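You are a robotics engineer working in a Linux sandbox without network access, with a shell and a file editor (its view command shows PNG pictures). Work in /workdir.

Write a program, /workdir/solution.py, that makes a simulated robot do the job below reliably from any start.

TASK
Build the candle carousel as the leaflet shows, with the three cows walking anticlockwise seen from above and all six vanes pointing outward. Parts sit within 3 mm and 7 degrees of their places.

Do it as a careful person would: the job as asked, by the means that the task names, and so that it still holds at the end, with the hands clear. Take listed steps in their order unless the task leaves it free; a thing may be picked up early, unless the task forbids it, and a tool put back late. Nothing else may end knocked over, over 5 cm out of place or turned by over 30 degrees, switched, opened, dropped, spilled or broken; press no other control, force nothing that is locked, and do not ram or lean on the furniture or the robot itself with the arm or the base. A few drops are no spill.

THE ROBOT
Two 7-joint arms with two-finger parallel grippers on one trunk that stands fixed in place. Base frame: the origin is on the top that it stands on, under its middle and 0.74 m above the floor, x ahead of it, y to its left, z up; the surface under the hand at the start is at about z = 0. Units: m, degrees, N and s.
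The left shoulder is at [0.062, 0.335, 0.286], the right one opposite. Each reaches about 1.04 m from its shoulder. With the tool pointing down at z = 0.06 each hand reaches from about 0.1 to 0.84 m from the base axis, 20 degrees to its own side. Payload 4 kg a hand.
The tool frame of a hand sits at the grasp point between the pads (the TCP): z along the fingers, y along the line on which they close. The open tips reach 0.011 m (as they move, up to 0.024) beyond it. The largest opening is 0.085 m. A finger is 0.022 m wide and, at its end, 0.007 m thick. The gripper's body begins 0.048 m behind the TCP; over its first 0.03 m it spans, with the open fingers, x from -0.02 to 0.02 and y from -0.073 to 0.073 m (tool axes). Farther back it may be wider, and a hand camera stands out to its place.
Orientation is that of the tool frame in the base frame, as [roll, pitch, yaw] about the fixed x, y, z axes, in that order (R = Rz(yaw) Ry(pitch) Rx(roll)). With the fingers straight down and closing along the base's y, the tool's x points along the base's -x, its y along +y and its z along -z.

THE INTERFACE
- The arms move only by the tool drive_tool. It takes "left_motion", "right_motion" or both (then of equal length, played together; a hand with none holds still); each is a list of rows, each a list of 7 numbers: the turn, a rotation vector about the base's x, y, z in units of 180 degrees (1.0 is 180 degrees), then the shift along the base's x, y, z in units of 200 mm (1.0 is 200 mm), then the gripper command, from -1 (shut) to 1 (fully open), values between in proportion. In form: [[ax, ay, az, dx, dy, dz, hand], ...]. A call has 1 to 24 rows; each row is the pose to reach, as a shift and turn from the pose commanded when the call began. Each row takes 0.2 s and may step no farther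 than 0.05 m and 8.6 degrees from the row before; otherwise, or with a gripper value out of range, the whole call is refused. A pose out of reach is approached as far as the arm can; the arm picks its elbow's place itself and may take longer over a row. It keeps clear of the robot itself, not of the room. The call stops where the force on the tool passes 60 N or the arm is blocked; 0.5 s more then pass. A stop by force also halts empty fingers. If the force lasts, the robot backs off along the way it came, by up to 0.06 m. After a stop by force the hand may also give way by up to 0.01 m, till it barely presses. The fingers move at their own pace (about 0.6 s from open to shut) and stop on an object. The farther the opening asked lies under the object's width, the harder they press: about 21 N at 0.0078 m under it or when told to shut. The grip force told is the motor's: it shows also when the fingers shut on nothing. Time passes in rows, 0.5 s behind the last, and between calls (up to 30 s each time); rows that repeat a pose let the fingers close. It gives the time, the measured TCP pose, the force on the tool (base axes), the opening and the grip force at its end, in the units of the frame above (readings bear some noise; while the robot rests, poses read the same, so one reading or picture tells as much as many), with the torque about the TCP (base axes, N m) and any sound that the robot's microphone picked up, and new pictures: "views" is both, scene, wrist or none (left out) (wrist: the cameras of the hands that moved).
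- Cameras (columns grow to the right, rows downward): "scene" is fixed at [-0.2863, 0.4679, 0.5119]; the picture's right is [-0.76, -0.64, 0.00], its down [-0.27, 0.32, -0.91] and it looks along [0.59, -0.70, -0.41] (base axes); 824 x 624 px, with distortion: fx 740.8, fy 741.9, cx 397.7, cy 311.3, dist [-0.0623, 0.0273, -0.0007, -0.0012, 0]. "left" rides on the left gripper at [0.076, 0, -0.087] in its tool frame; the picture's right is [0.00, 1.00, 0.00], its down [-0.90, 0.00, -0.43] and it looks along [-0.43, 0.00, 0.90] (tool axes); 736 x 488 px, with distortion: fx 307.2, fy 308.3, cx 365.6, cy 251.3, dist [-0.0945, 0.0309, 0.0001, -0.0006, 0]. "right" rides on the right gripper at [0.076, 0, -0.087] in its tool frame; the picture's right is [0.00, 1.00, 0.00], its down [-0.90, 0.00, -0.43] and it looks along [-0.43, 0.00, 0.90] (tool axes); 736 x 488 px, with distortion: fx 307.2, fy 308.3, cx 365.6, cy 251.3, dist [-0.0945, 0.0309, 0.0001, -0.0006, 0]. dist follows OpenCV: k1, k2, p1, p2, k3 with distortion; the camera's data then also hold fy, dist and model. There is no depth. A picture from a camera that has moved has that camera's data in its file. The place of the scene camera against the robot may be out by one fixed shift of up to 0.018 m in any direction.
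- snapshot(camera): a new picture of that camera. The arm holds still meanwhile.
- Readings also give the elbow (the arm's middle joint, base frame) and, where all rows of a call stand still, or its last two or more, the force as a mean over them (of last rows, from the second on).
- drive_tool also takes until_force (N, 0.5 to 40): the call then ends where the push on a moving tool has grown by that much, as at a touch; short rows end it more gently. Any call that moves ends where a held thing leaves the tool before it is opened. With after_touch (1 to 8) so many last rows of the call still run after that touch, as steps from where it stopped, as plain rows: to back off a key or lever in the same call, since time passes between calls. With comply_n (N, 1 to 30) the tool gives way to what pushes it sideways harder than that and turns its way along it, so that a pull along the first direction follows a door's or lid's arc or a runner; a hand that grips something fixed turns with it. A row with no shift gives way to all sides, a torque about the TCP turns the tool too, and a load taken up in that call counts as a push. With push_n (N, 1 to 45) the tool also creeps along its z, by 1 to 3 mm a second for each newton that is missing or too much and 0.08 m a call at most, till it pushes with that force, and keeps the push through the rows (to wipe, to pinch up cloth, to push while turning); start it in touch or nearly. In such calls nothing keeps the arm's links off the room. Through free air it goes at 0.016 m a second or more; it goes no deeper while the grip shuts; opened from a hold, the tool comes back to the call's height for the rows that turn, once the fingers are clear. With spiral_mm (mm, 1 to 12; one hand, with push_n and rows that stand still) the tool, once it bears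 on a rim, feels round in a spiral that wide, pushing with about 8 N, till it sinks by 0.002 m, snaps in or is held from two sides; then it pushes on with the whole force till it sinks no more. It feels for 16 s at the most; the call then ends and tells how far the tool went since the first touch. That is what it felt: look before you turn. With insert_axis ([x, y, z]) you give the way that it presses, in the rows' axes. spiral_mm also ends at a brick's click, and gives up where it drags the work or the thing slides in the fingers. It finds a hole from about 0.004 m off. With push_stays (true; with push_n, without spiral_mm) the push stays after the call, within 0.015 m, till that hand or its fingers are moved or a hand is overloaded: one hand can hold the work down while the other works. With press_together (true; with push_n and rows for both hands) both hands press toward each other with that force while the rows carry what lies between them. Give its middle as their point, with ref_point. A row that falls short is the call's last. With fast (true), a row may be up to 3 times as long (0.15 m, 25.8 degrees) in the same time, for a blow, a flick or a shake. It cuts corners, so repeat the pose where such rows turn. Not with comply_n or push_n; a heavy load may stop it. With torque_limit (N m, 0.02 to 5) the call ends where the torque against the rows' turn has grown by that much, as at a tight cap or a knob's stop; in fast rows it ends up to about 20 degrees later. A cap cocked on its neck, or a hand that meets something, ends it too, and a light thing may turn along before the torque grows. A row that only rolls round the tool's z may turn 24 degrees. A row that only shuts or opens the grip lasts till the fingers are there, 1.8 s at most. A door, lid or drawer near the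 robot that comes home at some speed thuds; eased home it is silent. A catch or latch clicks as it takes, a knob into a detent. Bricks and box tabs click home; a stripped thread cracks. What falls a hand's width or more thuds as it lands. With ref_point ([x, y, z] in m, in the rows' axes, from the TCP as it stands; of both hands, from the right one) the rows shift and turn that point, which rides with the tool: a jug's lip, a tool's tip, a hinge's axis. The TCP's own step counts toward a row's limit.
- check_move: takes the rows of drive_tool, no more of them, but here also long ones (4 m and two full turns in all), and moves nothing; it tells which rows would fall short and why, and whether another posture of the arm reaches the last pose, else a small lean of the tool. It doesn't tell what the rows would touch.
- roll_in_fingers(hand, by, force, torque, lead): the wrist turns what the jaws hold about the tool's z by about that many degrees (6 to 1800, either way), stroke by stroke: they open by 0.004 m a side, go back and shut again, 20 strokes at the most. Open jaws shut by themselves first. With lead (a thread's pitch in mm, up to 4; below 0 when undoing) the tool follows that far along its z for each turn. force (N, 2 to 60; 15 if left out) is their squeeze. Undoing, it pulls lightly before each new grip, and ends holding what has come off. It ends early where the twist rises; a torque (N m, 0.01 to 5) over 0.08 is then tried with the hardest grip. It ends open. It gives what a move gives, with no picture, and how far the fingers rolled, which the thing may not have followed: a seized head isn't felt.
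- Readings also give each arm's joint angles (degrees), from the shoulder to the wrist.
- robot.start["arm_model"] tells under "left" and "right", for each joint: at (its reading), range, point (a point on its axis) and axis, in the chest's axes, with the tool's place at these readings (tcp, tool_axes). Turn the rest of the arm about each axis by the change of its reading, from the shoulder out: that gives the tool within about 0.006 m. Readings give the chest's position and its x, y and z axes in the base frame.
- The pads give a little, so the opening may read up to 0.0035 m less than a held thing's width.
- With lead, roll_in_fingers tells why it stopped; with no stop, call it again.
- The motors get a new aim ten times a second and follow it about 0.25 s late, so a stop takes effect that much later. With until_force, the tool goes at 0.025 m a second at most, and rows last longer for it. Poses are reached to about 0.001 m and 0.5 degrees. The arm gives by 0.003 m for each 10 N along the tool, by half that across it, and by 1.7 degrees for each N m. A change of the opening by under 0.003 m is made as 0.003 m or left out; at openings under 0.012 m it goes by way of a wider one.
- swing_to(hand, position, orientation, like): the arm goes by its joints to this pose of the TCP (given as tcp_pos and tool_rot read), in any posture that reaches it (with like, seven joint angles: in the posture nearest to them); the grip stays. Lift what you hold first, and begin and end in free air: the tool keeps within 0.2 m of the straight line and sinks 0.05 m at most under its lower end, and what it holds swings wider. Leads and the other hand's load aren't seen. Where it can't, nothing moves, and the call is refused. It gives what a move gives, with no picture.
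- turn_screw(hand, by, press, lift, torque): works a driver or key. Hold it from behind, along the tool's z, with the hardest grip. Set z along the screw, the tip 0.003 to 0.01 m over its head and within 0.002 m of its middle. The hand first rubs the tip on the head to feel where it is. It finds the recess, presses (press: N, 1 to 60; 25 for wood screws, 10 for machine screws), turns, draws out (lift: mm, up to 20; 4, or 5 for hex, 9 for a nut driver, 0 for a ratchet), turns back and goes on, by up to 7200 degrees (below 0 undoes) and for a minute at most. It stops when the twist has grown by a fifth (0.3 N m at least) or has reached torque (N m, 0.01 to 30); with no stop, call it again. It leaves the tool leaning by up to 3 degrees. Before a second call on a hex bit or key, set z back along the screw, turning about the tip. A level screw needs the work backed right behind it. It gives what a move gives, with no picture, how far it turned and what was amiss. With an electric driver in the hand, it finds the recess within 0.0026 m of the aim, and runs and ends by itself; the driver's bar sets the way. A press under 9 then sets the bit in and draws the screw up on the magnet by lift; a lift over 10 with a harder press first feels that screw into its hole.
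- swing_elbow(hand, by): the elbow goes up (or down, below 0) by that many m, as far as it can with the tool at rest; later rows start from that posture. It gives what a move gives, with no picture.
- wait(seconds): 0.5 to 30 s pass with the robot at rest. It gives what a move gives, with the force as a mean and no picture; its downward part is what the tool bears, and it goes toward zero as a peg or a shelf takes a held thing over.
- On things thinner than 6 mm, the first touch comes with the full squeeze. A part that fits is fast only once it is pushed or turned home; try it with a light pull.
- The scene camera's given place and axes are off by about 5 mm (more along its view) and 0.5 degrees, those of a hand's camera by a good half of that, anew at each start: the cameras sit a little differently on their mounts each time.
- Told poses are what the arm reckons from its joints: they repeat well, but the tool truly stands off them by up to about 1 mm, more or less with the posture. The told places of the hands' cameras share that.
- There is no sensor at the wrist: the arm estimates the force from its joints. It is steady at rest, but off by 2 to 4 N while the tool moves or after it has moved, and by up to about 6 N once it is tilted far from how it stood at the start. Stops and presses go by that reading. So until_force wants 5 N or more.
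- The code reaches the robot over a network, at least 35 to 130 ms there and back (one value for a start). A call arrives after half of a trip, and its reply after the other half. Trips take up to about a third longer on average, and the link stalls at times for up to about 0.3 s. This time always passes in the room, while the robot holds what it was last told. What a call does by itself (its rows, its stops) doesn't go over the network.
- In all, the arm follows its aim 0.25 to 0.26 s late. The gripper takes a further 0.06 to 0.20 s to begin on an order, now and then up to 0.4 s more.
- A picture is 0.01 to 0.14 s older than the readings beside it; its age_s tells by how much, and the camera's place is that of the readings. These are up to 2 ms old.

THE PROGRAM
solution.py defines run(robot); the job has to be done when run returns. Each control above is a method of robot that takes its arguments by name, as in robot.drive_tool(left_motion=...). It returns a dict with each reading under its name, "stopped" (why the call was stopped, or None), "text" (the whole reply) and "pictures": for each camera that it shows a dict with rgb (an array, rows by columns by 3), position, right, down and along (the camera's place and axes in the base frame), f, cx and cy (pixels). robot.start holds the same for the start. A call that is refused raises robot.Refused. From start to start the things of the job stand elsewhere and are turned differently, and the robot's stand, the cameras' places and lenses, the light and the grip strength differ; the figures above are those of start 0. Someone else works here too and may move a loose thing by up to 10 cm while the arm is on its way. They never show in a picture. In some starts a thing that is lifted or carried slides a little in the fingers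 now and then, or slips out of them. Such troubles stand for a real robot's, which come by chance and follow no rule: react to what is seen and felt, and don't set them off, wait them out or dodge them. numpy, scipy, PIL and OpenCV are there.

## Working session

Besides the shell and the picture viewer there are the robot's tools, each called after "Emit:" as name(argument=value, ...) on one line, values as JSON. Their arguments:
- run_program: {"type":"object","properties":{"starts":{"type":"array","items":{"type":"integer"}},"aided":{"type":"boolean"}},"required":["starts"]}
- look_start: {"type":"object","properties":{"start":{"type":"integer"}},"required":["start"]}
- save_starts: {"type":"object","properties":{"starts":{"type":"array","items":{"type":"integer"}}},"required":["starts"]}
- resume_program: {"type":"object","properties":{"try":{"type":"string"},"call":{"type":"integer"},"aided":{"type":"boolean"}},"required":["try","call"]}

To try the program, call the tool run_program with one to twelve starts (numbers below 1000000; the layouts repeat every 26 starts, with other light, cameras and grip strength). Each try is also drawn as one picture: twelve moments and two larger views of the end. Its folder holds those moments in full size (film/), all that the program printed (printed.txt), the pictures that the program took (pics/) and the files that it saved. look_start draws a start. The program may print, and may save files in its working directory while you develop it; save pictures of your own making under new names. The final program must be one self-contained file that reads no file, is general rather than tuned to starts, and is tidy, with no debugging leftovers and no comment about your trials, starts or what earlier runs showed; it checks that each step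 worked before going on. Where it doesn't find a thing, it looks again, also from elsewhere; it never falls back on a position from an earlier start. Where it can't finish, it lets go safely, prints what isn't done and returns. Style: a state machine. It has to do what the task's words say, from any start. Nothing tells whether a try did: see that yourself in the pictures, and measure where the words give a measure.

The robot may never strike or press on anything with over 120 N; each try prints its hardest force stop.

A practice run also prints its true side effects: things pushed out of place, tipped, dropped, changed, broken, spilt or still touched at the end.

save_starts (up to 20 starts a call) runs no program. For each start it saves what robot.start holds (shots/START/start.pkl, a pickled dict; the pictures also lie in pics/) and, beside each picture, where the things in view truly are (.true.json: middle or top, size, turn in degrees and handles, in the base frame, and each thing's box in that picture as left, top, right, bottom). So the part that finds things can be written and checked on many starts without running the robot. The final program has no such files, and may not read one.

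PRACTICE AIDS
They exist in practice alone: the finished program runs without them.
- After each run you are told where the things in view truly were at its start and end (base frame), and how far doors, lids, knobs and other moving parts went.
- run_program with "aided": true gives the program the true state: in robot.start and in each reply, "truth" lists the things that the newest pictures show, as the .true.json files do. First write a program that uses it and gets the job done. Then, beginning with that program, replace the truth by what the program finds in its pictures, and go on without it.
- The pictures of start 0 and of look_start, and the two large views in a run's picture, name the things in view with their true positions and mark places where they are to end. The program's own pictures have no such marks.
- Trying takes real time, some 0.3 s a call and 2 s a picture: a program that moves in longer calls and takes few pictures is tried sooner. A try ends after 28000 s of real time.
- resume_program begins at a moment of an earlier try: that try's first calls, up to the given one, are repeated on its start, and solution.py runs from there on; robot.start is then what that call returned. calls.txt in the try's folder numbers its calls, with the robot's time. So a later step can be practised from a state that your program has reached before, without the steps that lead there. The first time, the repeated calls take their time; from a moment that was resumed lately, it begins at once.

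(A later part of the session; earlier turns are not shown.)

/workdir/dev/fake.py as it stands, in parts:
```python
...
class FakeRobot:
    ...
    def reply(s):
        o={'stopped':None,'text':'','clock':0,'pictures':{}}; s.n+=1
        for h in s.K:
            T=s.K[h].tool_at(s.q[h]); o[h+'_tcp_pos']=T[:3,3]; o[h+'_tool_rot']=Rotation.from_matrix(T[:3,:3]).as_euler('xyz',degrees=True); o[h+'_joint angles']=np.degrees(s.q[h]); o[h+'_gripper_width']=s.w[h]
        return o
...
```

Emit:
run_program(starts=[0,1,2,3,4,5,6,7,8])

```text
start 0: the program ran to its end; ended at 87 s after 31 calls; force stops 0; side effects: none; picture: runs/006_start0/film.png
truly, at the start (base frame, m): carousel base middle [0.292, -0.096, 0.009], turned -92.0 degrees; carousel platter middle [0.295, 0.171, 0.084], turned -106.0 degrees; wooden cow middle [0.391, -0.397, 0.02], turned 27.0 degrees; wooden cow middle [0.168, -0.295, 0.016], turned -176.0 degrees; wooden cow middle [0.353, 0.017, 0.007], turned -49.0 degrees; carousel pillar middle [0.41, -0.244, 0.082], turned -90.0 degrees; carousel candle middle [0.233, -0.302, 0.045], turned -90.0 degrees; carousel pillar middle [0.41, -0.3, 0.082], turned -90.0 degrees; carousel candle middle [0.293, -0.301, 0.045], turned -90.0 degrees; carousel crossbar middle [0.338, 0.145, 0.006], turned -80.0 degrees; carousel hub middle [0.106, -0.077, 0.013], turned -100.0 degrees; carousel vane middle [0.444, 0.142, 0.029], turned 0.0 degrees; carousel vane middle [0.426, 0.218, 0.01], turned -169.0 degrees; carousel vane middle [0.439, -0.034, 0.029], turned -169.0 degrees; carousel vane middle [0.183, -0.119, 0.01], turned 76.0 degrees; carousel vane middle [0.444, -0.11, 0.029], turned 0.0 degrees
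truly, at the end (base frame, m): carousel base middle [0.292, -0.096, 0.009], turned -92.0 degrees; carousel platter middle [0.295, 0.171, 0.084], turned -106.0 degrees; wooden cow middle [0.391, -0.397, 0.02], turned 27.0 degrees; wooden cow middle [0.168, -0.295, 0.016], turned -176.0 degrees; wooden cow middle [0.353, 0.017, 0.007], turned -49.0 degrees; carousel pillar middle [0.41, -0.244, 0.082], turned -90.0 degrees; carousel candle middle [0.233, -0.302, 0.045], turned -90.0 degrees; carousel pillar middle [0.41, -0.3, 0.082], turned -90.0 degrees; carousel candle middle [0.293, -0.301, 0.045], turned -90.0 degrees; carousel crossbar middle [0.338, 0.145, 0.006], turned -80.0 degrees; carousel hub middle [0.106, -0.077, 0.013], turned -100.0 degrees; carousel vane middle [0.426, 0.218, 0.01], turned -169.0 degrees; carousel vane middle [0.439, -0.034, 0.029], turned -169.0 degrees; carousel vane middle [0.183, -0.119, 0.01], turned 76.0 degrees; carousel vane middle [0.444, -0.11, 0.029], turned 0.0 degrees; carousel vane middle [0.444, -0.173, 0.029], turned 0.0 degrees
real 52 [(65, 10.5), (28, 2.0), (42, 2.7), (97, 5.7), (118, 6.7), (69, 4.3), (84, 5.0), (120, 6.1), (84, 9.5), (86, 5.2), (257, 13.7), (66, 3.8), (108, 6.2), (88, 5.3)]

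start 1: the program ran to its end; ended at 83 s after 30 calls; force stops 0; side effects: none; picture: runs/006_start1/film.png
truly, at the start (base frame, m): carousel base middle [0.282, -0.08, 0.009], turned -90.0 degrees; carousel platter middle [0.32, 0.11, 0.077], turned -58.0 degrees; wooden cow middle [0.338, -0.182, 0.016], turned 161.0 degrees; wooden cow middle [0.211, -0.211, 0.02], turned -163.0 degrees; wooden cow middle [0.36, -0.401, 0.02], turned 25.0 degrees; carousel pillar middle [0.436, -0.27, 0.082], turned -85.0 degrees; carousel candle middle [0.297, -0.298, 0.045], turned -90.0 degrees; carousel pillar middle [0.442, -0.326, 0.082], turned -85.0 degrees; carousel candle middle [0.357, -0.298, 0.045], turned -90.0 degrees; carousel crossbar middle [0.439, 0.231, 0.006], turned 32.0 degrees; carousel hub middle [0.146, 0.043, 0.013], turned -74.0 degrees; carousel vane middle [0.476, 0.22, 0.017], turned -43.0 degrees; carousel vane middle [0.377, -0.036, 0.007], turned 88.0 degrees; carousel vane middle [0.16, 0.182, 0.01], turned 87.0 degrees; carousel vane middle [0.443, -0.047, 0.029], turned 0.0 degrees; carousel vane middle [0.443, -0.11, 0.029], turned 0.0 degrees
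truly, at the end (base frame, m): carousel base middle [0.282, -0.08, 0.009], turned -90.0 degrees; carousel platter middle [0.32, 0.11, 0.077], turned -58.0 degrees; wooden cow middle [0.338, -0.182, 0.016], turned 161.0 degrees; wooden cow middle [0.211, -0.211, 0.02], turned -163.0 degrees; wooden cow middle [0.36, -0.401, 0.02], turned 25.0 degrees; carousel pillar middle [0.436, -0.27, 0.082], turned -85.0 degrees; carousel candle middle [0.297, -0.298, 0.045], turned -90.0 degrees; carousel pillar middle [0.442, -0.326, 0.082], turned -85.0 degrees; carousel candle middle [0.357, -0.298, 0.045], turned -90.0 degrees; carousel crossbar middle [0.439, 0.231, 0.006], turned 32.0 degrees; carousel hub middle [0.146, 0.043, 0.013], turned -74.0 degrees; carousel vane middle [0.476, 0.22, 0.017], turned -43.0 degrees; carousel vane middle [0.377, -0.036, 0.007], turned 88.0 degrees; carousel vane middle [0.16, 0.182, 0.01], turned 87.0 degrees; carousel vane middle [0.443, -0.047, 0.029], turned 0.0 degrees; carousel vane middle [0.443, -0.11, 0.029], turned 0.0 degrees
real 51 [(70, 9.4), (17, 1.7), (41, 2.6), (97, 5.7), (117, 6.6), (70, 4.4), (84, 4.9), (119, 6.1), (84, 6.4), (87, 5.1), (258, 13.7), (65, 3.8), (109, 7.5), (87, 5.2)]

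start 2: the program ran to its end; ended at 89 s after 30 calls; force stops 0; side effects: none; picture: runs/006_start2/film.png
truly, at the start (base frame, m): carousel base middle [0.298, -0.084, 0.009], turned -90.0 degrees; carousel platter middle [0.32, 0.219, 0.079], turned -78.0 degrees; wooden cow middle [0.112, -0.01, 0.02], turned -64.0 degrees; wooden cow middle [0.246, -0.184, 0.02], turned 108.0 degrees; wooden cow middle [0.139, -0.078, 0.02], turned 38.0 degrees; carousel pillar middle [0.412, -0.253, 0.082], turned -77.0 degrees; carousel candle middle [0.274, -0.343, 0.045], turned -91.0 degrees; carousel pillar middle [0.425, -0.308, 0.082], turned -77.0 degrees; carousel candle middle [0.334, -0.344, 0.045], turned -91.0 degrees; carousel crossbar middle [0.331, 0.111, 0.006], turned -91.0 degrees; carousel hub middle [0.177, 0.02, 0.013], turned -90.0 degrees; carousel vane middle [0.137, 0.09, 0.01], turned -49.0 degrees; carousel vane middle [0.42, 0.06, 0.029], turned -22.0 degrees; carousel vane middle [0.472, 0.202, 0.01], turned -84.0 degrees; carousel vane middle [0.187, -0.076, 0.009], turned -95.0 degrees; carousel vane middle [0.113, -0.137, 0.01], turned 144.0 degrees
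truly, at the end (base frame, m): carousel base middle [0.298, -0.084, 0.009], turned -90.0 degrees; carousel platter middle [0.32, 0.219, 0.079], turned -78.0 degrees; wooden cow middle [0.112, -0.01, 0.02], turned -64.0 degrees; wooden cow middle [0.246, -0.184, 0.02], turned 108.0 degrees; wooden cow middle [0.139, -0.078, 0.02], turned 38.0 degrees; carousel pillar middle [0.412, -0.253, 0.082], turned -77.0 degrees; carousel candle middle [0.274, -0.343, 0.045], turned -91.0 degrees; carousel pillar middle [0.425, -0.308, 0.082], turned -77.0 degrees; carousel candle middle [0.334, -0.344, 0.045], turned -91.0 degrees; carousel crossbar middle [0.331, 0.111, 0.006], turned -91.0 degrees; carousel hub middle [0.177, 0.02, 0.013], turned -90.0 degrees; carousel vane middle [0.137, 0.09, 0.01], turned -49.0 degrees; carousel vane middle [0.42, 0.06, 0.029], turned -22.0 degrees; carousel vane middle [0.472, 0.202, 0.01], turned -84.0 degrees; carousel vane middle [0.187, -0.076, 0.009], turned -95.0 degrees; carousel vane middle [0.113, -0.137, 0.01], turned 144.0 degrees
real 53 [(69, 11.9), (17, 1.7), (41, 2.8), (97, 5.8), (117, 6.8), (70, 4.5), (84, 5.1), (119, 6.2), (88, 9.5), (93, 5.2), (258, 13.8), (65, 4.0), (108, 6.3), (88, 5.4)]

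start 3: the program ran to its end; ended at 78 s after 28 calls; force stops 0; side effects: none; picture: runs/006_start3/film.png
truly, at the start (base frame, m): carousel base middle [0.282, -0.18, 0.009], turned -90.0 degrees; carousel platter middle [0.309, 0.099, 0.081], turned -80.0 degrees; wooden cow middle [0.149, -0.29, 0.02], turned 122.0 degrees; wooden cow middle [0.224, -0.444, 0.02], turned -13.0 degrees; wooden cow middle [0.17, -0.18, 0.02], turned 49.0 degrees; carousel pillar middle [0.438, -0.388, 0.082], turned -90.0 degrees; carousel candle middle [0.297, -0.398, 0.045], turned -90.0 degrees; carousel pillar middle [0.438, -0.444, 0.082], turned -90.0 degrees; carousel candle middle [0.357, -0.398, 0.045], turned -90.0 degrees; carousel crossbar middle [0.335, 0.02, 0.006], turned -88.0 degrees; carousel hub middle [0.082, -0.139, 0.013], turned -36.0 degrees; carousel vane middle [0.416, -0.01, 0.029], turned -15.0 degrees; carousel vane middle [0.442, 0.093, 0.01], turned -21.0 degrees; carousel vane middle [0.289, -0.087, 0.014], turned -98.0 degrees; carousel vane middle [0.451, -0.122, 0.029], turned 118.0 degrees; carousel vane middle [0.345, -0.456, 0.01], turned 180.0 degrees
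truly, at the end (base frame, m): carousel base middle [0.282, -0.18, 0.009], turned -90.0 degrees; carousel platter middle [0.309, 0.099, 0.081], turned -80.0 degrees; wooden cow middle [0.149, -0.29, 0.02], turned 122.0 degrees; wooden cow middle [0.224, -0.444, 0.02], turned -13.0 degrees; wooden cow middle [0.17, -0.18, 0.02], turned 49.0 degrees; carousel pillar middle [0.438, -0.388, 0.082], turned -90.0 degrees; carousel candle middle [0.297, -0.398, 0.045], turned -90.0 degrees; carousel pillar middle [0.438, -0.444, 0.082], turned -90.0 degrees; carousel candle middle [0.357, -0.398, 0.045], turned -90.0 degrees; carousel crossbar middle [0.335, 0.02, 0.006], turned -88.0 degrees; carousel hub middle [0.082, -0.139, 0.013], turned -36.0 degrees; carousel vane middle [0.416, -0.01, 0.029], turned -15.0 degrees; carousel vane middle [0.442, 0.093, 0.01], turned -21.0 degrees; carousel vane middle [0.289, -0.087, 0.014], turned -98.0 degrees; carousel vane middle [0.451, -0.122, 0.029], turned 118.0 degrees; carousel vane middle [0.345, -0.456, 0.01], turned 180.0 degrees
real 47 [(87, 4.5), (15, 1.5), (41, 2.6), (98, 5.7), (117, 6.6), (70, 4.4), (84, 4.9), (119, 6.1), (74, 6.0), (88, 5.1), (258, 13.6), (66, 3.8), (108, 7.6), (87, 5.2)]

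start 4: the program ran to its end; ended at 81 s after 27 calls; force stops 0; side effects: none; picture: runs/006_start4/film.png
truly, at the start (base frame, m): carousel base middle [0.232, -0.13, 0.009], turned -90.0 degrees; carousel platter middle [0.171, 0.128, 0.083], turned 139.0 degrees; wooden cow middle [0.13, -0.234, 0.007], turned -51.0 degrees; wooden cow middle [0.152, -0.278, 0.02], turned -28.0 degrees; wooden cow middle [0.307, -0.236, 0.007], turned 78.0 degrees; carousel pillar middle [0.39, -0.344, 0.082], turned -100.0 degrees; carousel candle middle [0.237, -0.367, 0.045], turned -91.0 degrees; carousel pillar middle [0.38, -0.4, 0.082], turned -100.0 degrees; carousel candle middle [0.297, -0.369, 0.045], turned -91.0 degrees; carousel crossbar middle [0.303, 0.14, 0.006], turned -107.0 degrees; carousel hub middle [0.08, -0.143, 0.013], turned -141.0 degrees; carousel vane middle [0.413, 0.151, 0.01], turned 164.0 degrees; carousel vane middle [0.304, 0.139, 0.017], turned -1.0 degrees; carousel vane middle [0.33, 0.097, 0.023], turned -17.0 degrees; carousel vane middle [0.393, -0.097, 0.029], turned 0.0 degrees; carousel vane middle [0.302, -0.034, 0.01], turned -12.0 degrees
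truly, at the end (base frame, m): carousel base middle [0.232, -0.13, 0.009], turned -90.0 degrees; carousel platter middle [0.171, 0.128, 0.083], turned 139.0 degrees; wooden cow middle [0.13, -0.234, 0.007], turned -51.0 degrees; wooden cow middle [0.152, -0.278, 0.02], turned -28.0 degrees; wooden cow middle [0.307, -0.236, 0.007], turned 78.0 degrees; carousel pillar middle [0.39, -0.344, 0.082], turned -100.0 degrees; carousel candle middle [0.237, -0.367, 0.045], turned -91.0 degrees; carousel pillar middle [0.38, -0.4, 0.082], turned -100.0 degrees; carousel candle middle [0.297, -0.369, 0.045], turned -91.0 degrees; carousel crossbar middle [0.303, 0.14, 0.006], turned -107.0 degrees; carousel hub middle [0.08, -0.143, 0.013], turned -141.0 degrees; carousel vane middle [0.413, 0.151, 0.01], turned 164.0 degrees; carousel vane middle [0.304, 0.139, 0.017], turned -1.0 degrees; carousel vane middle [0.33, 0.097, 0.023], turned -17.0 degrees; carousel vane middle [0.393, -0.097, 0.029], turned 0.0 degrees; carousel vane middle [0.302, -0.034, 0.01], turned -12.0 degrees
real 51 [(134, 6.6), (17, 1.8), (41, 2.8), (98, 5.9), (117, 6.8), (70, 4.5), (85, 5.1), (119, 6.2), (59, 6.3), (88, 5.2), (258, 13.8), (66, 4.0), (109, 6.3), (88, 5.4)]

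start 5: the program ran to its end; ended at 73 s after 28 calls; force stops 0; side effects: none; picture: runs/006_start5/film.png
truly, at the start (base frame, m): carousel base middle [0.282, -0.08, 0.009], turned -90.0 degrees; carousel platter middle [0.117, 0.162, 0.077], turned -116.0 degrees; wooden cow middle [0.229, -0.302, 0.02], turned -143.0 degrees; wooden cow middle [0.473, -0.385, 0.02], turned -128.0 degrees; wooden cow middle [0.194, -0.121, 0.02], turned 118.0 degrees; carousel pillar middle [0.434, -0.251, 0.082], turned -88.0 degrees; carousel candle middle [0.297, -0.298, 0.045], turned -90.0 degrees; carousel pillar middle [0.436, -0.306, 0.082], turned -88.0 degrees; carousel candle middle [0.357, -0.298, 0.045], turned -90.0 degrees; carousel crossbar middle [0.337, 0.163, 0.006], turned -102.0 degrees; carousel hub middle [0.095, -0.025, 0.013], turned 174.0 degrees; carousel vane middle [0.462, 0.2, 0.01], turned -164.0 degrees; carousel vane middle [0.252, -0.034, 0.023], turned -77.0 degrees; carousel vane middle [0.444, 0.016, 0.029], turned 0.0 degrees; carousel vane middle [0.443, -0.047, 0.029], turned 0.0 degrees; carousel vane middle [0.421, -0.152, 0.029], turned 15.0 degrees
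truly, at the end (base frame, m): carousel base middle [0.282, -0.08, 0.009], turned -90.0 degrees; carousel platter middle [0.117, 0.162, 0.077], turned -116.0 degrees; wooden cow middle [0.229, -0.302, 0.02], turned -143.0 degrees; wooden cow middle [0.473, -0.385, 0.02], turned -128.0 degrees; wooden cow middle [0.194, -0.121, 0.02], turned 118.0 degrees; carousel pillar middle [0.434, -0.251, 0.082], turned -88.0 degrees; carousel candle middle [0.297, -0.298, 0.045], turned -90.0 degrees; carousel pillar middle [0.436, -0.306, 0.082], turned -88.0 degrees; carousel candle middle [0.357, -0.298, 0.045], turned -90.0 degrees; carousel crossbar middle [0.337, 0.163, 0.006], turned -102.0 degrees; carousel hub middle [0.095, -0.025, 0.013], turned 174.0 degrees; carousel vane middle [0.462, 0.2, 0.01], turned -164.0 degrees; carousel vane middle [0.252, -0.034, 0.023], turned -77.0 degrees; carousel vane middle [0.444, 0.016, 0.029], turned 0.0 degrees; carousel vane middle [0.443, -0.047, 0.029], turned 0.0 degrees; carousel vane middle [0.421, -0.152, 0.029], turned 15.0 degrees
real 45 [(94, 4.8), (10, 1.2), (24, 2.0), (95, 5.6), (119, 6.7), (18, 1.7), (86, 5.1), (79, 4.0), (85, 6.3), (86, 5.1), (257, 13.6), (65, 3.8), (108, 7.6), (88, 5.2)]

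start 6: the program ran to its end; ended at 77 s after 27 calls; force stops 0; side effects: none; picture: runs/006_start6/film.png
truly, at the start (base frame, m): carousel base middle [0.282, -0.13, 0.009], turned -90.0 degrees; carousel platter middle [0.228, 0.164, 0.091], turned -169.0 degrees; wooden cow middle [0.139, -0.221, 0.02], turned 38.0 degrees; wooden cow middle [0.309, -0.406, 0.02], turned 1.0 degrees; wooden cow middle [0.221, -0.374, 0.02], turned -151.0 degrees; carousel pillar middle [0.436, -0.348, 0.082], turned -74.0 degrees; carousel candle middle [0.297, -0.348, 0.045], turned -90.0 degrees; carousel pillar middle [0.451, -0.402, 0.082], turned -74.0 degrees; carousel candle middle [0.357, -0.348, 0.045], turned -90.0 degrees; carousel crossbar middle [0.401, 0.148, 0.006], turned 4.0 degrees; carousel hub middle [0.119, 0.008, 0.013], turned 10.0 degrees; carousel vane middle [0.434, 0.139, 0.02], turned -115.0 degrees; carousel vane middle [0.303, -0.028, 0.007], turned -32.0 degrees; carousel vane middle [0.398, -0.171, 0.03], turned 10.0 degrees; carousel vane middle [0.341, 0.056, 0.009], turned -17.0 degrees; carousel vane middle [0.155, -0.153, 0.01], turned -72.0 degrees
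truly, at the end (base frame, m): carousel base middle [0.282, -0.13, 0.009], turned -90.0 degrees; carousel platter middle [0.228, 0.164, 0.091], turned -169.0 degrees; wooden cow middle [0.139, -0.221, 0.02], turned 38.0 degrees; wooden cow middle [0.309, -0.406, 0.02], turned 1.0 degrees; wooden cow middle [0.221, -0.374, 0.02], turned -151.0 degrees; carousel pillar middle [0.436, -0.348, 0.082], turned -74.0 degrees; carousel candle middle [0.297, -0.348, 0.045], turned -90.0 degrees; carousel pillar middle [0.451, -0.402, 0.082], turned -74.0 degrees; carousel candle middle [0.357, -0.348, 0.045], turned -90.0 degrees; carousel crossbar middle [0.401, 0.148, 0.006], turned 4.0 degrees; carousel hub middle [0.119, 0.008, 0.013], turned 10.0 degrees; carousel vane middle [0.434, 0.139, 0.02], turned -115.0 degrees; carousel vane middle [0.303, -0.028, 0.007], turned -32.0 degrees; carousel vane middle [0.398, -0.171, 0.03], turned 10.0 degrees; carousel vane middle [0.341, 0.056, 0.009], turned -17.0 degrees; carousel vane middle [0.155, -0.153, 0.01], turned -72.0 degrees
real 46 [(98, 5.0), (15, 1.5), (41, 2.6), (97, 5.7), (117, 6.6), (70, 4.4), (84, 5.1), (119, 6.0), (75, 6.1), (86, 5.1), (257, 13.7), (66, 3.8), (109, 6.2), (88, 5.2)]

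start 7: the program ran to its end; ended at 77 s after 28 calls; force stops 0; side effects: none; picture: runs/006_start7/film.png
truly, at the start (base frame, m): carousel base middle [0.276, -0.065, 0.009], turned -96.0 degrees; carousel platter middle [0.161, 0.167, 0.076], turned -144.0 degrees; wooden cow middle [0.162, -0.052, 0.007], turned -68.0 degrees; wooden cow middle [0.327, -0.159, 0.007], turned 18.0 degrees; wooden cow middle [0.216, -0.337, 0.02], turned -32.0 degrees; carousel pillar middle [0.436, -0.284, 0.082], turned -95.0 degrees; carousel candle middle [0.297, -0.298, 0.045], turned -90.0 degrees; carousel pillar middle [0.431, -0.34, 0.082], turned -95.0 degrees; carousel candle middle [0.357, -0.298, 0.045], turned -90.0 degrees; carousel crossbar middle [0.324, 0.186, 0.006], turned 86.0 degrees; carousel hub middle [0.109, 0.071, 0.013], turned 36.0 degrees; carousel vane middle [0.352, 0.251, 0.016], turned 16.0 degrees; carousel vane middle [0.48, 0.226, 0.01], turned 19.0 degrees; carousel vane middle [0.489, 0.075, 0.011], turned -91.0 degrees; carousel vane middle [0.453, -0.026, 0.029], turned 115.0 degrees; carousel vane middle [0.217, -0.204, 0.01], turned 98.0 degrees
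truly, at the end (base frame, m): carousel base middle [0.276, -0.065, 0.009], turned -96.0 degrees; carousel platter middle [0.161, 0.167, 0.076], turned -144.0 degrees; wooden cow middle [0.162, -0.052, 0.007], turned -68.0 degrees; wooden cow middle [0.327, -0.159, 0.007], turned 18.0 degrees; wooden cow middle [0.216, -0.337, 0.02], turned -32.0 degrees; carousel pillar middle [0.436, -0.284, 0.082], turned -95.0 degrees; carousel candle middle [0.297, -0.298, 0.045], turned -90.0 degrees; carousel pillar middle [0.431, -0.34, 0.082], turned -95.0 degrees; carousel candle middle [0.357, -0.298, 0.045], turned -90.0 degrees; carousel crossbar middle [0.324, 0.186, 0.006], turned 86.0 degrees; carousel hub middle [0.109, 0.071, 0.013], turned 36.0 degrees; carousel vane middle [0.352, 0.251, 0.016], turned 16.0 degrees; carousel vane middle [0.48, 0.226, 0.01], turned 19.0 degrees; carousel vane middle [0.489, 0.075, 0.011], turned -91.0 degrees; carousel vane middle [0.453, -0.026, 0.029], turned 115.0 degrees; carousel vane middle [0.217, -0.204, 0.01], turned 98.0 degrees
real 47 [(41, 2.6), (19, 1.8), (42, 2.7), (98, 5.7), (117, 6.6), (70, 4.5), (84, 4.9), (120, 6.1), (31, 5.5), (115, 7.6), (141, 7.8), (105, 6.1), (177, 9.7), (88, 5.2)]

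start 8: the program ran to its end; ended at 88 s after 31 calls; force stops 0; side effects: none; picture: runs/006_start8/film.png
truly, at the start (base frame, m): carousel base middle [0.282, -0.08, 0.009], turned -90.0 degrees; carousel platter middle [0.247, 0.164, 0.081], turned -5.0 degrees; wooden cow middle [0.123, -0.068, 0.02], turned -12.0 degrees; wooden cow middle [0.363, -0.148, 0.02], turned 119.0 degrees; wooden cow middle [0.369, -0.356, 0.02], turned -106.0 degrees; carousel pillar middle [0.429, -0.264, 0.082], turned -86.0 degrees; carousel candle middle [0.265, -0.296, 0.045], turned -90.0 degrees; carousel pillar middle [0.433, -0.32, 0.082], turned -86.0 degrees; carousel candle middle [0.325, -0.297, 0.045], turned -90.0 degrees; carousel crossbar middle [0.398, 0.214, 0.006], turned -170.0 degrees; carousel hub middle [0.131, 0.035, 0.013], turned -172.0 degrees; carousel vane middle [0.444, 0.142, 0.029], turned 0.0 degrees; carousel vane middle [0.375, 0.054, 0.007], turned -113.0 degrees; carousel vane middle [0.356, 0.259, 0.01], turned 8.0 degrees; carousel vane middle [0.392, -0.045, 0.019], turned -36.0 degrees; carousel vane middle [0.136, -0.198, 0.01], turned -149.0 degrees
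truly, at the end (base frame, m): carousel base middle [0.282, -0.08, 0.009], turned -90.0 degrees; carousel platter middle [0.247, 0.164, 0.081], turned -5.0 degrees; wooden cow middle [0.123, -0.068, 0.02], turned -12.0 degrees; wooden cow middle [0.363, -0.148, 0.02], turned 119.0 degrees; wooden cow middle [0.369, -0.356, 0.02], turned -106.0 degrees; carousel pillar middle [0.429, -0.264, 0.082], turned -86.0 degrees; carousel candle middle [0.265, -0.296, 0.045], turned -90.0 degrees; carousel pillar middle [0.433, -0.32, 0.082], turned -86.0 degrees; carousel candle middle [0.325, -0.297, 0.045], turned -90.0 degrees; carousel crossbar middle [0.398, 0.214, 0.006], turned -170.0 degrees; carousel hub middle [0.131, 0.035, 0.013], turned -172.0 degrees; carousel vane middle [0.444, 0.142, 0.029], turned 0.0 degrees; carousel vane middle [0.375, 0.054, 0.007], turned -113.0 degrees; carousel vane middle [0.356, 0.259, 0.01], turned 8.0 degrees; carousel vane middle [0.392, -0.045, 0.019], turned -36.0 degrees; carousel vane middle [0.136, -0.198, 0.01], turned -149.0 degrees
real 51 [(70, 10.6), (18, 1.8), (41, 2.6), (97, 5.8), (118, 6.6), (70, 4.4), (85, 5.0), (119, 6.1), (85, 9.8), (86, 5.2), (257, 13.7), (66, 3.8), (108, 7.6), (88, 5.3)]
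```

```bash
cd /workdir; ls runs
```

```text
003_start2
004_start2
005_start2
006_start0
006_start1
006_start2
006_start3
006_start4
006_start5
006_start6
006_start7
006_start8
```

Emit:
run_program(starts=[9,10,11,12,13,14,15,16,17])

```text
start 9: the program ran to its end; ended at 81 s after 28 calls; force stops 0; side effects: none; picture: runs/007_start9/film.png
truly, at the start (base frame, m): carousel base middle [0.282, -0.08, 0.009], turned -90.0 degrees; carousel platter middle [0.31, 0.098, 0.083], turned -76.0 degrees; wooden cow middle [0.155, -0.071, 0.02], turned 55.0 degrees; wooden cow middle [0.097, -0.07, 0.02], turned -160.0 degrees; wooden cow middle [0.367, -0.347, 0.02], turned 5.0 degrees; carousel pillar middle [0.437, -0.255, 0.082], turned -84.0 degrees; carousel candle middle [0.301, -0.322, 0.045], turned -87.0 degrees; carousel pillar middle [0.443, -0.311, 0.082], turned -84.0 degrees; carousel candle middle [0.361, -0.319, 0.045], turned -87.0 degrees; carousel crossbar middle [0.322, 0.131, 0.006], turned -83.0 degrees; carousel hub middle [0.132, 0.019, 0.013], turned -147.0 degrees; carousel vane middle [0.172, 0.174, 0.009], turned -165.0 degrees; carousel vane middle [0.426, 0.256, 0.01], turned 48.0 degrees; carousel vane middle [0.419, 0.015, 0.029], turned 12.0 degrees; carousel vane middle [0.379, -0.112, 0.011], turned 78.0 degrees; carousel vane middle [0.185, -0.265, 0.01], turned 176.0 degrees
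truly, at the end (base frame, m): carousel base middle [0.282, -0.08, 0.009], turned -90.0 degrees; carousel platter middle [0.31, 0.098, 0.083], turned -76.0 degrees; wooden cow middle [0.155, -0.071, 0.02], turned 55.0 degrees; wooden cow middle [0.097, -0.07, 0.02], turned -160.0 degrees; wooden cow middle [0.367, -0.347, 0.02], turned 5.0 degrees; carousel pillar middle [0.437, -0.255, 0.082], turned -84.0 degrees; carousel candle middle [0.301, -0.322, 0.045], turned -87.0 degrees; carousel pillar middle [0.443, -0.311, 0.082], turned -84.0 degrees; carousel candle middle [0.361, -0.319, 0.045], turned -87.0 degrees; carousel crossbar middle [0.322, 0.131, 0.006], turned -83.0 degrees; carousel hub middle [0.132, 0.019, 0.013], turned -147.0 degrees; carousel vane middle [0.172, 0.174, 0.009], turned -165.0 degrees; carousel vane middle [0.419, 0.015, 0.029], turned 12.0 degrees; carousel vane middle [0.379, -0.112, 0.011], turned 78.0 degrees; carousel vane middle [0.185, -0.265, 0.01], turned 176.0 degrees; carousel vane middle [0.325, -0.015, 0.023], turned -61.0 degrees
real 47 [(133, 6.5), (29, 2.1), (43, 2.7), (97, 5.7), (118, 6.7), (70, 4.3), (85, 5.0), (119, 6.1), (62, 6.0), (87, 5.2), (258, 13.6), (66, 3.9), (109, 7.6), (88, 5.2)]

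start 10: the program ran to its end; ended at 72 s after 28 calls; force stops 0; side effects: none; picture: runs/007_start10/film.png
truly, at the start (base frame, m): carousel base middle [0.258, -0.196, 0.009], turned -88.0 degrees; carousel platter middle [0.297, -0.027, 0.088], turned 29.0 degrees; wooden cow middle [0.157, -0.249, 0.02], turned 175.0 degrees; wooden cow middle [0.449, -0.498, 0.02], turned -120.0 degrees; wooden cow middle [0.513, -0.452, 0.02], turned -147.0 degrees; carousel pillar middle [0.444, -0.363, 0.082], turned -84.0 degrees; carousel candle middle [0.297, -0.398, 0.045], turned -90.0 degrees; carousel pillar middle [0.45, -0.419, 0.082], turned -84.0 degrees; carousel candle middle [0.357, -0.398, 0.045], turned -90.0 degrees; carousel crossbar middle [0.335, 0.026, 0.006], turned -96.0 degrees; carousel hub middle [0.086, -0.075, 0.013], turned 27.0 degrees; carousel vane middle [0.478, 0.107, 0.01], turned 159.0 degrees; carousel vane middle [0.221, 0.109, 0.017], turned 139.0 degrees; carousel vane middle [0.413, -0.049, 0.029], turned -37.0 degrees; carousel vane middle [0.443, -0.147, 0.029], turned 0.0 degrees; carousel vane middle [0.334, -0.206, 0.023], turned 121.0 degrees
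truly, at the end (base frame, m): carousel base middle [0.258, -0.196, 0.009], turned -88.0 degrees; carousel platter middle [0.297, -0.027, 0.088], turned 29.0 degrees; wooden cow middle [0.157, -0.249, 0.02], turned 175.0 degrees; wooden cow middle [0.449, -0.498, 0.02], turned -120.0 degrees; wooden cow middle [0.513, -0.452, 0.02], turned -147.0 degrees; carousel pillar middle [0.444, -0.363, 0.082], turned -84.0 degrees; carousel candle middle [0.297, -0.398, 0.045], turned -90.0 degrees; carousel pillar middle [0.45, -0.419, 0.082], turned -84.0 degrees; carousel candle middle [0.357, -0.398, 0.045], turned -90.0 degrees; carousel crossbar middle [0.335, 0.026, 0.006], turned -96.0 degrees; carousel hub middle [0.086, -0.075, 0.013], turned 27.0 degrees; carousel vane middle [0.478, 0.107, 0.01], turned 159.0 degrees; carousel vane middle [0.221, 0.109, 0.017], turned 139.0 degrees; carousel vane middle [0.413, -0.049, 0.029], turned -37.0 degrees; carousel vane middle [0.443, -0.147, 0.029], turned 0.0 degrees; carousel vane middle [0.334, -0.206, 0.023], turned 121.0 degrees
real 43 [(61, 3.5), (14, 1.5), (24, 2.1), (95, 5.6), (119, 6.8), (18, 1.7), (86, 5.2), (79, 4.2), (81, 6.2), (86, 5.1), (257, 13.7), (65, 3.9), (109, 7.6), (87, 5.2)]

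start 11: the program ran to its end; ended at 75 s after 28 calls; force stops 0; side effects: none; picture: runs/007_start11/film.png
truly, at the start (base frame, m): carousel base middle [0.264, -0.089, 0.009], turned -89.0 degrees; carousel platter middle [0.235, 0.201, 0.091], turned 68.0 degrees; wooden cow middle [0.213, -0.344, 0.02], turned -154.0 degrees; wooden cow middle [0.39, -0.373, 0.02], turned 170.0 degrees; wooden cow middle [0.505, -0.331, 0.02], turned -108.0 degrees; carousel pillar middle [0.427, -0.258, 0.082], turned -87.0 degrees; carousel candle middle [0.292, -0.326, 0.045], turned -89.0 degrees; carousel pillar middle [0.429, -0.314, 0.082], turned -87.0 degrees; carousel candle middle [0.352, -0.324, 0.045], turned -89.0 degrees; carousel crossbar middle [0.339, 0.113, 0.006], turned -88.0 degrees; carousel hub middle [0.124, 0.075, 0.013], turned -146.0 degrees; carousel vane middle [0.462, 0.205, 0.01], turned -95.0 degrees; carousel vane middle [0.15, -0.032, 0.007], turned -175.0 degrees; carousel vane middle [0.36, 0.182, 0.011], turned 161.0 degrees; carousel vane middle [0.373, 0.068, 0.007], turned 68.0 degrees; carousel vane middle [0.4, -0.066, 0.029], turned -79.0 degrees
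truly, at the end (base frame, m): carousel base middle [0.264, -0.089, 0.009], turned -89.0 degrees; carousel platter middle [0.235, 0.201, 0.091], turned 68.0 degrees; wooden cow middle [0.213, -0.344, 0.02], turned -154.0 degrees; wooden cow middle [0.39, -0.373, 0.02], turned 170.0 degrees; wooden cow middle [0.505, -0.331, 0.02], turned -108.0 degrees; carousel pillar middle [0.427, -0.258, 0.082], turned -87.0 degrees; carousel candle middle [0.292, -0.326, 0.045], turned -89.0 degrees; carousel pillar middle [0.429, -0.314, 0.082], turned -87.0 degrees; carousel candle middle [0.352, -0.324, 0.045], turned -89.0 degrees; carousel crossbar middle [0.339, 0.113, 0.006], turned -88.0 degrees; carousel hub middle [0.124, 0.075, 0.013], turned -146.0 degrees; carousel vane middle [0.462, 0.205, 0.01], turned -95.0 degrees; carousel vane middle [0.15, -0.032, 0.007], turned -175.0 degrees; carousel vane middle [0.36, 0.182, 0.011], turned 161.0 degrees; carousel vane middle [0.373, 0.068, 0.007], turned 68.0 degrees; carousel vane middle [0.4, -0.066, 0.029], turned -79.0 degrees
real 43 [(103, 5.2), (45, 2.8), (24, 2.1), (95, 5.5), (119, 6.8), (18, 1.7), (86, 5.1), (79, 4.2), (69, 5.9), (89, 5.2), (258, 13.7), (66, 3.8), (108, 7.6), (88, 5.2)]

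start 12: the program ran to its end; ended at 74 s after 27 calls; force stops 0; side effects: none; picture: runs/007_start12/film.png
truly, at the start (base frame, m): carousel base middle [0.282, -0.098, 0.009], turned -94.0 degrees; carousel platter middle [0.109, 0.18, 0.076], turned 53.0 degrees; wooden cow middle [0.261, 0.046, 0.02], turned -24.0 degrees; wooden cow middle [0.264, -0.361, 0.02], turned -63.0 degrees; wooden cow middle [0.158, -0.05, 0.02], turned 80.0 degrees; carousel pillar middle [0.415, -0.246, 0.082], turned -126.0 degrees; carousel candle middle [0.227, -0.319, 0.045], turned -84.0 degrees; carousel pillar middle [0.381, -0.291, 0.082], turned -126.0 degrees; carousel candle middle [0.287, -0.314, 0.045], turned -84.0 degrees; carousel crossbar middle [0.343, 0.146, 0.006], turned -79.0 degrees; carousel hub middle [0.088, -0.126, 0.013], turned 158.0 degrees; carousel vane middle [0.354, 0.165, 0.011], turned 170.0 degrees; carousel vane middle [0.347, -0.03, 0.019], turned -106.0 degrees; carousel vane middle [0.156, 0.035, 0.01], turned 170.0 degrees; carousel vane middle [0.203, -0.149, 0.011], turned 93.0 degrees; carousel vane middle [0.321, -0.152, 0.023], turned 122.0 degrees
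truly, at the end (base frame, m): carousel base middle [0.282, -0.098, 0.009], turned -94.0 degrees; carousel platter middle [0.109, 0.18, 0.076], turned 53.0 degrees; wooden cow middle [0.261, 0.046, 0.02], turned -24.0 degrees; wooden cow middle [0.264, -0.361, 0.02], turned -63.0 degrees; wooden cow middle [0.158, -0.05, 0.02], turned 80.0 degrees; carousel pillar middle [0.415, -0.246, 0.082], turned -126.0 degrees; carousel candle middle [0.227, -0.319, 0.045], turned -84.0 degrees; carousel pillar middle [0.381, -0.291, 0.082], turned -126.0 degrees; carousel candle middle [0.287, -0.314, 0.045], turned -84.0 degrees; carousel crossbar middle [0.343, 0.146, 0.006], turned -79.0 degrees; carousel hub middle [0.088, -0.126, 0.013], turned 158.0 degrees; carousel vane middle [0.354, 0.165, 0.011], turned 170.0 degrees; carousel vane middle [0.347, -0.03, 0.019], turned -106.0 degrees; carousel vane middle [0.156, 0.035, 0.01], turned 170.0 degrees; carousel vane middle [0.203, -0.149, 0.011], turned 93.0 degrees; carousel vane middle [0.321, -0.152, 0.023], turned 122.0 degrees
real 44 [(94, 4.8), (51, 3.0), (23, 2.1), (95, 5.7), (119, 6.8), (18, 1.7), (86, 5.2), (80, 4.3), (89, 6.3), (88, 5.1), (257, 13.7), (66, 3.9), (109, 6.5), (88, 5.2)]

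start 13: the program ran to its end; ended at 88 s after 31 calls; force stops 0; side effects: none; picture: runs/007_start13/film.png
truly, at the start (base frame, m): carousel base middle [0.282, -0.13, 0.009], turned -90.0 degrees; carousel platter middle [0.102, 0.085, 0.076], turned 44.0 degrees; wooden cow middle [0.167, -0.252, 0.02], turned 83.0 degrees; wooden cow middle [0.231, -0.234, 0.02], turned -30.0 degrees; wooden cow middle [0.358, -0.445, 0.02], turned 83.0 degrees; carousel pillar middle [0.452, -0.305, 0.082], turned -87.0 degrees; carousel candle middle [0.272, -0.367, 0.045], turned -88.0 degrees; carousel pillar middle [0.455, -0.361, 0.082], turned -87.0 degrees; carousel candle middle [0.332, -0.365, 0.045], turned -88.0 degrees; carousel crossbar middle [0.401, 0.199, 0.006], turned 48.0 degrees; carousel hub middle [0.159, -0.049, 0.013], turned -84.0 degrees; carousel vane middle [0.328, -0.088, 0.023], turned -93.0 degrees; carousel vane middle [0.433, 0.164, 0.007], turned -171.0 degrees; carousel vane middle [0.414, -0.172, 0.029], turned -32.0 degrees; carousel vane middle [0.443, -0.097, 0.029], turned 0.0 degrees; carousel vane middle [0.332, 0.029, 0.01], turned -135.0 degrees
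truly, at the end (base frame, m): carousel base middle [0.282, -0.13, 0.009], turned -90.0 degrees; carousel platter middle [0.102, 0.085, 0.076], turned 44.0 degrees; wooden cow middle [0.167, -0.252, 0.02], turned 83.0 degrees; wooden cow middle [0.231, -0.234, 0.02], turned -30.0 degrees; wooden cow middle [0.358, -0.445, 0.02], turned 83.0 degrees; carousel pillar middle [0.452, -0.305, 0.082], turned -87.0 degrees; carousel candle middle [0.272, -0.367, 0.045], turned -88.0 degrees; carousel pillar middle [0.455, -0.361, 0.082], turned -87.0 degrees; carousel candle middle [0.332, -0.365, 0.045], turned -88.0 degrees; carousel crossbar middle [0.401, 0.199, 0.006], turned 48.0 degrees; carousel hub middle [0.159, -0.049, 0.013], turned -84.0 degrees; carousel vane middle [0.328, -0.088, 0.023], turned -93.0 degrees; carousel vane middle [0.433, 0.164, 0.007], turned -171.0 degrees; carousel vane middle [0.414, -0.172, 0.029], turned -32.0 degrees; carousel vane middle [0.443, -0.097, 0.029], turned 0.0 degrees; carousel vane middle [0.332, 0.029, 0.01], turned -135.0 degrees
real 50 [(72, 10.3), (22, 1.9), (40, 2.6), (97, 5.7), (118, 6.6), (70, 4.6), (84, 4.9), (120, 6.1), (85, 9.7), (85, 5.1), (258, 13.6), (65, 4.0), (108, 7.6), (88, 5.2)]

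start 14: the program ran to its end; ended at 76 s after 27 calls; force stops 0; side effects: none; picture: runs/007_start14/film.png
truly, at the start (base frame, m): carousel base middle [0.282, -0.08, 0.009], turned -90.0 degrees; carousel platter middle [0.127, 0.107, 0.077], turned -4.0 degrees; wooden cow middle [0.242, -0.259, 0.02], turned 50.0 degrees; wooden cow middle [0.137, -0.169, 0.02], turned -153.0 degrees; wooden cow middle [0.228, -0.206, 0.02], turned 5.0 degrees; carousel pillar middle [0.437, -0.308, 0.082], turned -84.0 degrees; carousel candle middle [0.297, -0.298, 0.045], turned -90.0 degrees; carousel pillar middle [0.443, -0.364, 0.082], turned -84.0 degrees; carousel candle middle [0.357, -0.298, 0.045], turned -90.0 degrees; carousel crossbar middle [0.321, 0.134, 0.006], turned -86.0 degrees; carousel hub middle [0.133, -0.006, 0.013], turned -80.0 degrees; carousel vane middle [0.359, 0.114, 0.011], turned -113.0 degrees; carousel vane middle [0.366, 0.023, 0.01], turned -108.0 degrees; carousel vane middle [0.449, -0.024, 0.029], turned 123.0 degrees; carousel vane middle [0.351, -0.392, 0.007], turned -109.0 degrees; carousel vane middle [0.337, 0.225, 0.007], turned 144.0 degrees
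truly, at the end (base frame, m): carousel base middle [0.282, -0.08, 0.009], turned -90.0 degrees; carousel platter middle [0.127, 0.107, 0.077], turned -4.0 degrees; wooden cow middle [0.242, -0.259, 0.02], turned 50.0 degrees; wooden cow middle [0.137, -0.169, 0.02], turned -153.0 degrees; wooden cow middle [0.228, -0.206, 0.02], turned 5.0 degrees; carousel pillar middle [0.437, -0.308, 0.082], turned -84.0 degrees; carousel candle middle [0.297, -0.298, 0.045], turned -90.0 degrees; carousel pillar middle [0.443, -0.364, 0.082], turned -84.0 degrees; carousel candle middle [0.357, -0.298, 0.045], turned -90.0 degrees; carousel crossbar middle [0.321, 0.134, 0.006], turned -86.0 degrees; carousel hub middle [0.133, -0.006, 0.013], turned -80.0 degrees; carousel vane middle [0.359, 0.114, 0.011], turned -113.0 degrees; carousel vane middle [0.366, 0.023, 0.01], turned -108.0 degrees; carousel vane middle [0.449, -0.024, 0.029], turned 123.0 degrees; carousel vane middle [0.351, -0.392, 0.007], turned -109.0 degrees; carousel vane middle [0.337, 0.225, 0.007], turned 144.0 degrees
real 44 [(39, 2.5), (19, 1.9), (43, 2.8), (97, 5.8), (118, 6.8), (70, 4.4), (85, 5.1), (119, 6.2), (31, 5.4), (114, 5.9), (141, 7.9), (104, 6.2), (177, 9.8), (89, 5.3)]

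start 15: the program ran to its end; ended at 83 s after 31 calls; force stops 0; side effects: none; picture: runs/007_start15/film.png
truly, at the start (base frame, m): carousel base middle [0.282, -0.08, 0.009], turned -90.0 degrees; carousel platter middle [0.128, 0.198, 0.077], turned -143.0 degrees; wooden cow middle [0.259, 0.033, 0.02], turned 176.0 degrees; wooden cow middle [0.482, -0.366, 0.02], turned 134.0 degrees; wooden cow middle [0.345, 0.073, 0.02], turned 12.0 degrees; carousel pillar middle [0.453, -0.236, 0.082], turned -99.0 degrees; carousel candle middle [0.262, -0.323, 0.045], turned -113.0 degrees; carousel pillar middle [0.444, -0.291, 0.082], turned -99.0 degrees; carousel candle middle [0.317, -0.347, 0.045], turned -113.0 degrees; carousel crossbar middle [0.341, 0.166, 0.006], turned 106.0 degrees; carousel hub middle [0.139, -0.013, 0.013], turned -173.0 degrees; carousel vane middle [0.376, 0.182, 0.007], turned 86.0 degrees; carousel vane middle [0.444, 0.079, 0.029], turned 0.0 degrees; carousel vane middle [0.444, 0.016, 0.029], turned 0.0 degrees; carousel vane middle [0.483, 0.241, 0.007], turned 49.0 degrees; carousel vane middle [0.163, -0.127, 0.01], turned -68.0 degrees
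truly, at the end (base frame, m): carousel base middle [0.282, -0.08, 0.009], turned -90.0 degrees; carousel platter middle [0.128, 0.198, 0.077], turned -143.0 degrees; wooden cow middle [0.259, 0.033, 0.02], turned 176.0 degrees; wooden cow middle [0.482, -0.366, 0.02], turned 134.0 degrees; wooden cow middle [0.345, 0.073, 0.02], turned 12.0 degrees; carousel pillar middle [0.453, -0.236, 0.082], turned -99.0 degrees; carousel candle middle [0.262, -0.323, 0.045], turned -113.0 degrees; carousel pillar middle [0.444, -0.291, 0.082], turned -99.0 degrees; carousel candle middle [0.317, -0.347, 0.045], turned -113.0 degrees; carousel crossbar middle [0.341, 0.166, 0.006], turned 106.0 degrees; carousel hub middle [0.139, -0.013, 0.013], turned -173.0 degrees; carousel vane middle [0.376, 0.182, 0.007], turned 86.0 degrees; carousel vane middle [0.444, 0.079, 0.029], turned 0.0 degrees; carousel vane middle [0.444, 0.016, 0.029], turned 0.0 degrees; carousel vane middle [0.483, 0.241, 0.007], turned 49.0 degrees; carousel vane middle [0.163, -0.127, 0.01], turned -68.0 degrees
real 46 [(58, 9.9), (18, 1.7), (41, 2.6), (98, 5.8), (117, 6.6), (70, 4.3), (84, 5.0), (120, 6.2), (78, 9.9), (115, 6.8), (127, 7.2), (68, 3.9), (109, 7.6), (88, 5.3)]

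start 16: the program ran to its end; ended at 75 s after 27 calls; force stops 0; side effects: none; picture: runs/007_start16/film.png
truly, at the start (base frame, m): carousel base middle [0.282, -0.08, 0.009], turned -90.0 degrees; carousel platter middle [0.277, 0.199, 0.082], turned -3.0 degrees; wooden cow middle [0.244, -0.248, 0.02], turned -89.0 degrees; wooden cow middle [0.307, -0.176, 0.02], turned -155.0 degrees; wooden cow middle [0.428, -0.369, 0.02], turned 17.0 degrees; carousel pillar middle [0.436, -0.239, 0.082], turned -83.0 degrees; carousel candle middle [0.297, -0.298, 0.045], turned -90.0 degrees; carousel pillar middle [0.442, -0.295, 0.082], turned -83.0 degrees; carousel candle middle [0.357, -0.298, 0.045], turned -90.0 degrees; carousel crossbar middle [0.448, 0.222, 0.006], turned -8.0 degrees; carousel hub middle [0.124, -0.065, 0.013], turned -115.0 degrees; carousel vane middle [0.359, 0.178, 0.01], turned 73.0 degrees; carousel vane middle [0.451, 0.196, 0.013], turned -48.0 degrees; carousel vane middle [0.325, -0.003, 0.014], turned -159.0 degrees; carousel vane middle [0.176, -0.137, 0.009], turned 98.0 degrees; carousel vane middle [0.384, -0.12, 0.018], turned 32.0 degrees
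truly, at the end (base frame, m): carousel base middle [0.282, -0.08, 0.009], turned -90.0 degrees; carousel platter middle [0.277, 0.199, 0.082], turned -3.0 degrees; wooden cow middle [0.244, -0.248, 0.02], turned -89.0 degrees; wooden cow middle [0.307, -0.176, 0.02], turned -155.0 degrees; wooden cow middle [0.428, -0.369, 0.02], turned 17.0 degrees; carousel pillar middle [0.436, -0.239, 0.082], turned -83.0 degrees; carousel candle middle [0.297, -0.298, 0.045], turned -90.0 degrees; carousel pillar middle [0.442, -0.295, 0.082], turned -83.0 degrees; carousel candle middle [0.357, -0.298, 0.045], turned -90.0 degrees; carousel crossbar middle [0.448, 0.222, 0.006], turned -8.0 degrees; carousel hub middle [0.124, -0.065, 0.013], turned -115.0 degrees; carousel vane middle [0.359, 0.178, 0.01], turned 73.0 degrees; carousel vane middle [0.325, -0.003, 0.014], turned -159.0 degrees; carousel vane middle [0.176, -0.137, 0.009], turned 98.0 degrees; carousel vane middle [0.384, -0.12, 0.018], turned 32.0 degrees; carousel vane middle [0.342, -0.392, 0.007], turned -81.0 degrees
real 45 [(43, 2.8), (18, 1.6), (30, 2.5), (67, 4.3), (118, 6.8), (70, 4.5), (85, 5.2), (119, 6.2), (31, 5.6), (115, 5.9), (141, 8.0), (104, 6.1), (177, 9.9), (88, 5.3)]

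start 17: the program ran to its end; ended at 75 s after 27 calls; force stops 0; side effects: none; picture: runs/007_start17/film.png
truly, at the start (base frame, m): carousel base middle [0.267, -0.094, 0.009], turned -87.0 degrees; carousel platter middle [0.186, 0.149, 0.078], turned -144.0 degrees; wooden cow middle [0.213, -0.3, 0.02], turned 25.0 degrees; wooden cow middle [0.378, -0.139, 0.022], turned 40.0 degrees; wooden cow middle [0.243, -0.212, 0.007], turned 124.0 degrees; carousel pillar middle [0.439, -0.259, 0.082], turned -98.0 degrees; carousel candle middle [0.297, -0.298, 0.045], turned -90.0 degrees; carousel pillar middle [0.431, -0.314, 0.082], turned -98.0 degrees; carousel candle middle [0.357, -0.298, 0.045], turned -90.0 degrees; carousel crossbar middle [0.357, 0.161, 0.006], turned -85.0 degrees; carousel hub middle [0.12, -0.11, 0.013], turned 60.0 degrees; carousel vane middle [0.442, 0.239, 0.01], turned 135.0 degrees; carousel vane middle [0.378, 0.21, 0.017], turned -50.0 degrees; carousel vane middle [0.26, -0.022, 0.023], turned -139.0 degrees; carousel vane middle [0.343, -0.018, 0.01], turned -85.0 degrees; carousel vane middle [0.301, -0.367, 0.01], turned 96.0 degrees
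truly, at the end (base frame, m): carousel base middle [0.267, -0.094, 0.009], turned -87.0 degrees; carousel platter middle [0.186, 0.149, 0.078], turned -144.0 degrees; wooden cow middle [0.213, -0.3, 0.02], turned 25.0 degrees; wooden cow middle [0.378, -0.139, 0.022], turned 40.0 degrees; wooden cow middle [0.243, -0.212, 0.007], turned 124.0 degrees; carousel pillar middle [0.439, -0.259, 0.082], turned -98.0 degrees; carousel candle middle [0.297, -0.298, 0.045], turned -90.0 degrees; carousel pillar middle [0.431, -0.314, 0.082], turned -98.0 degrees; carousel candle middle [0.357, -0.298, 0.045], turned -90.0 degrees; carousel crossbar middle [0.357, 0.161, 0.006], turned -85.0 degrees; carousel hub middle [0.12, -0.11, 0.013], turned 60.0 degrees; carousel vane middle [0.442, 0.239, 0.01], turned 135.0 degrees; carousel vane middle [0.378, 0.21, 0.017], turned -50.0 degrees; carousel vane middle [0.26, -0.022, 0.023], turned -139.0 degrees; carousel vane middle [0.343, -0.018, 0.01], turned -85.0 degrees; carousel vane middle [0.301, -0.367, 0.01], turned 96.0 degrees
real 43 [(47, 2.9), (8, 1.2), (41, 2.7), (98, 5.7), (118, 6.7), (70, 4.4), (85, 4.9), (120, 6.1), (31, 5.4), (114, 6.0), (141, 7.8), (104, 6.1), (177, 9.7), (88, 5.2)]
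```

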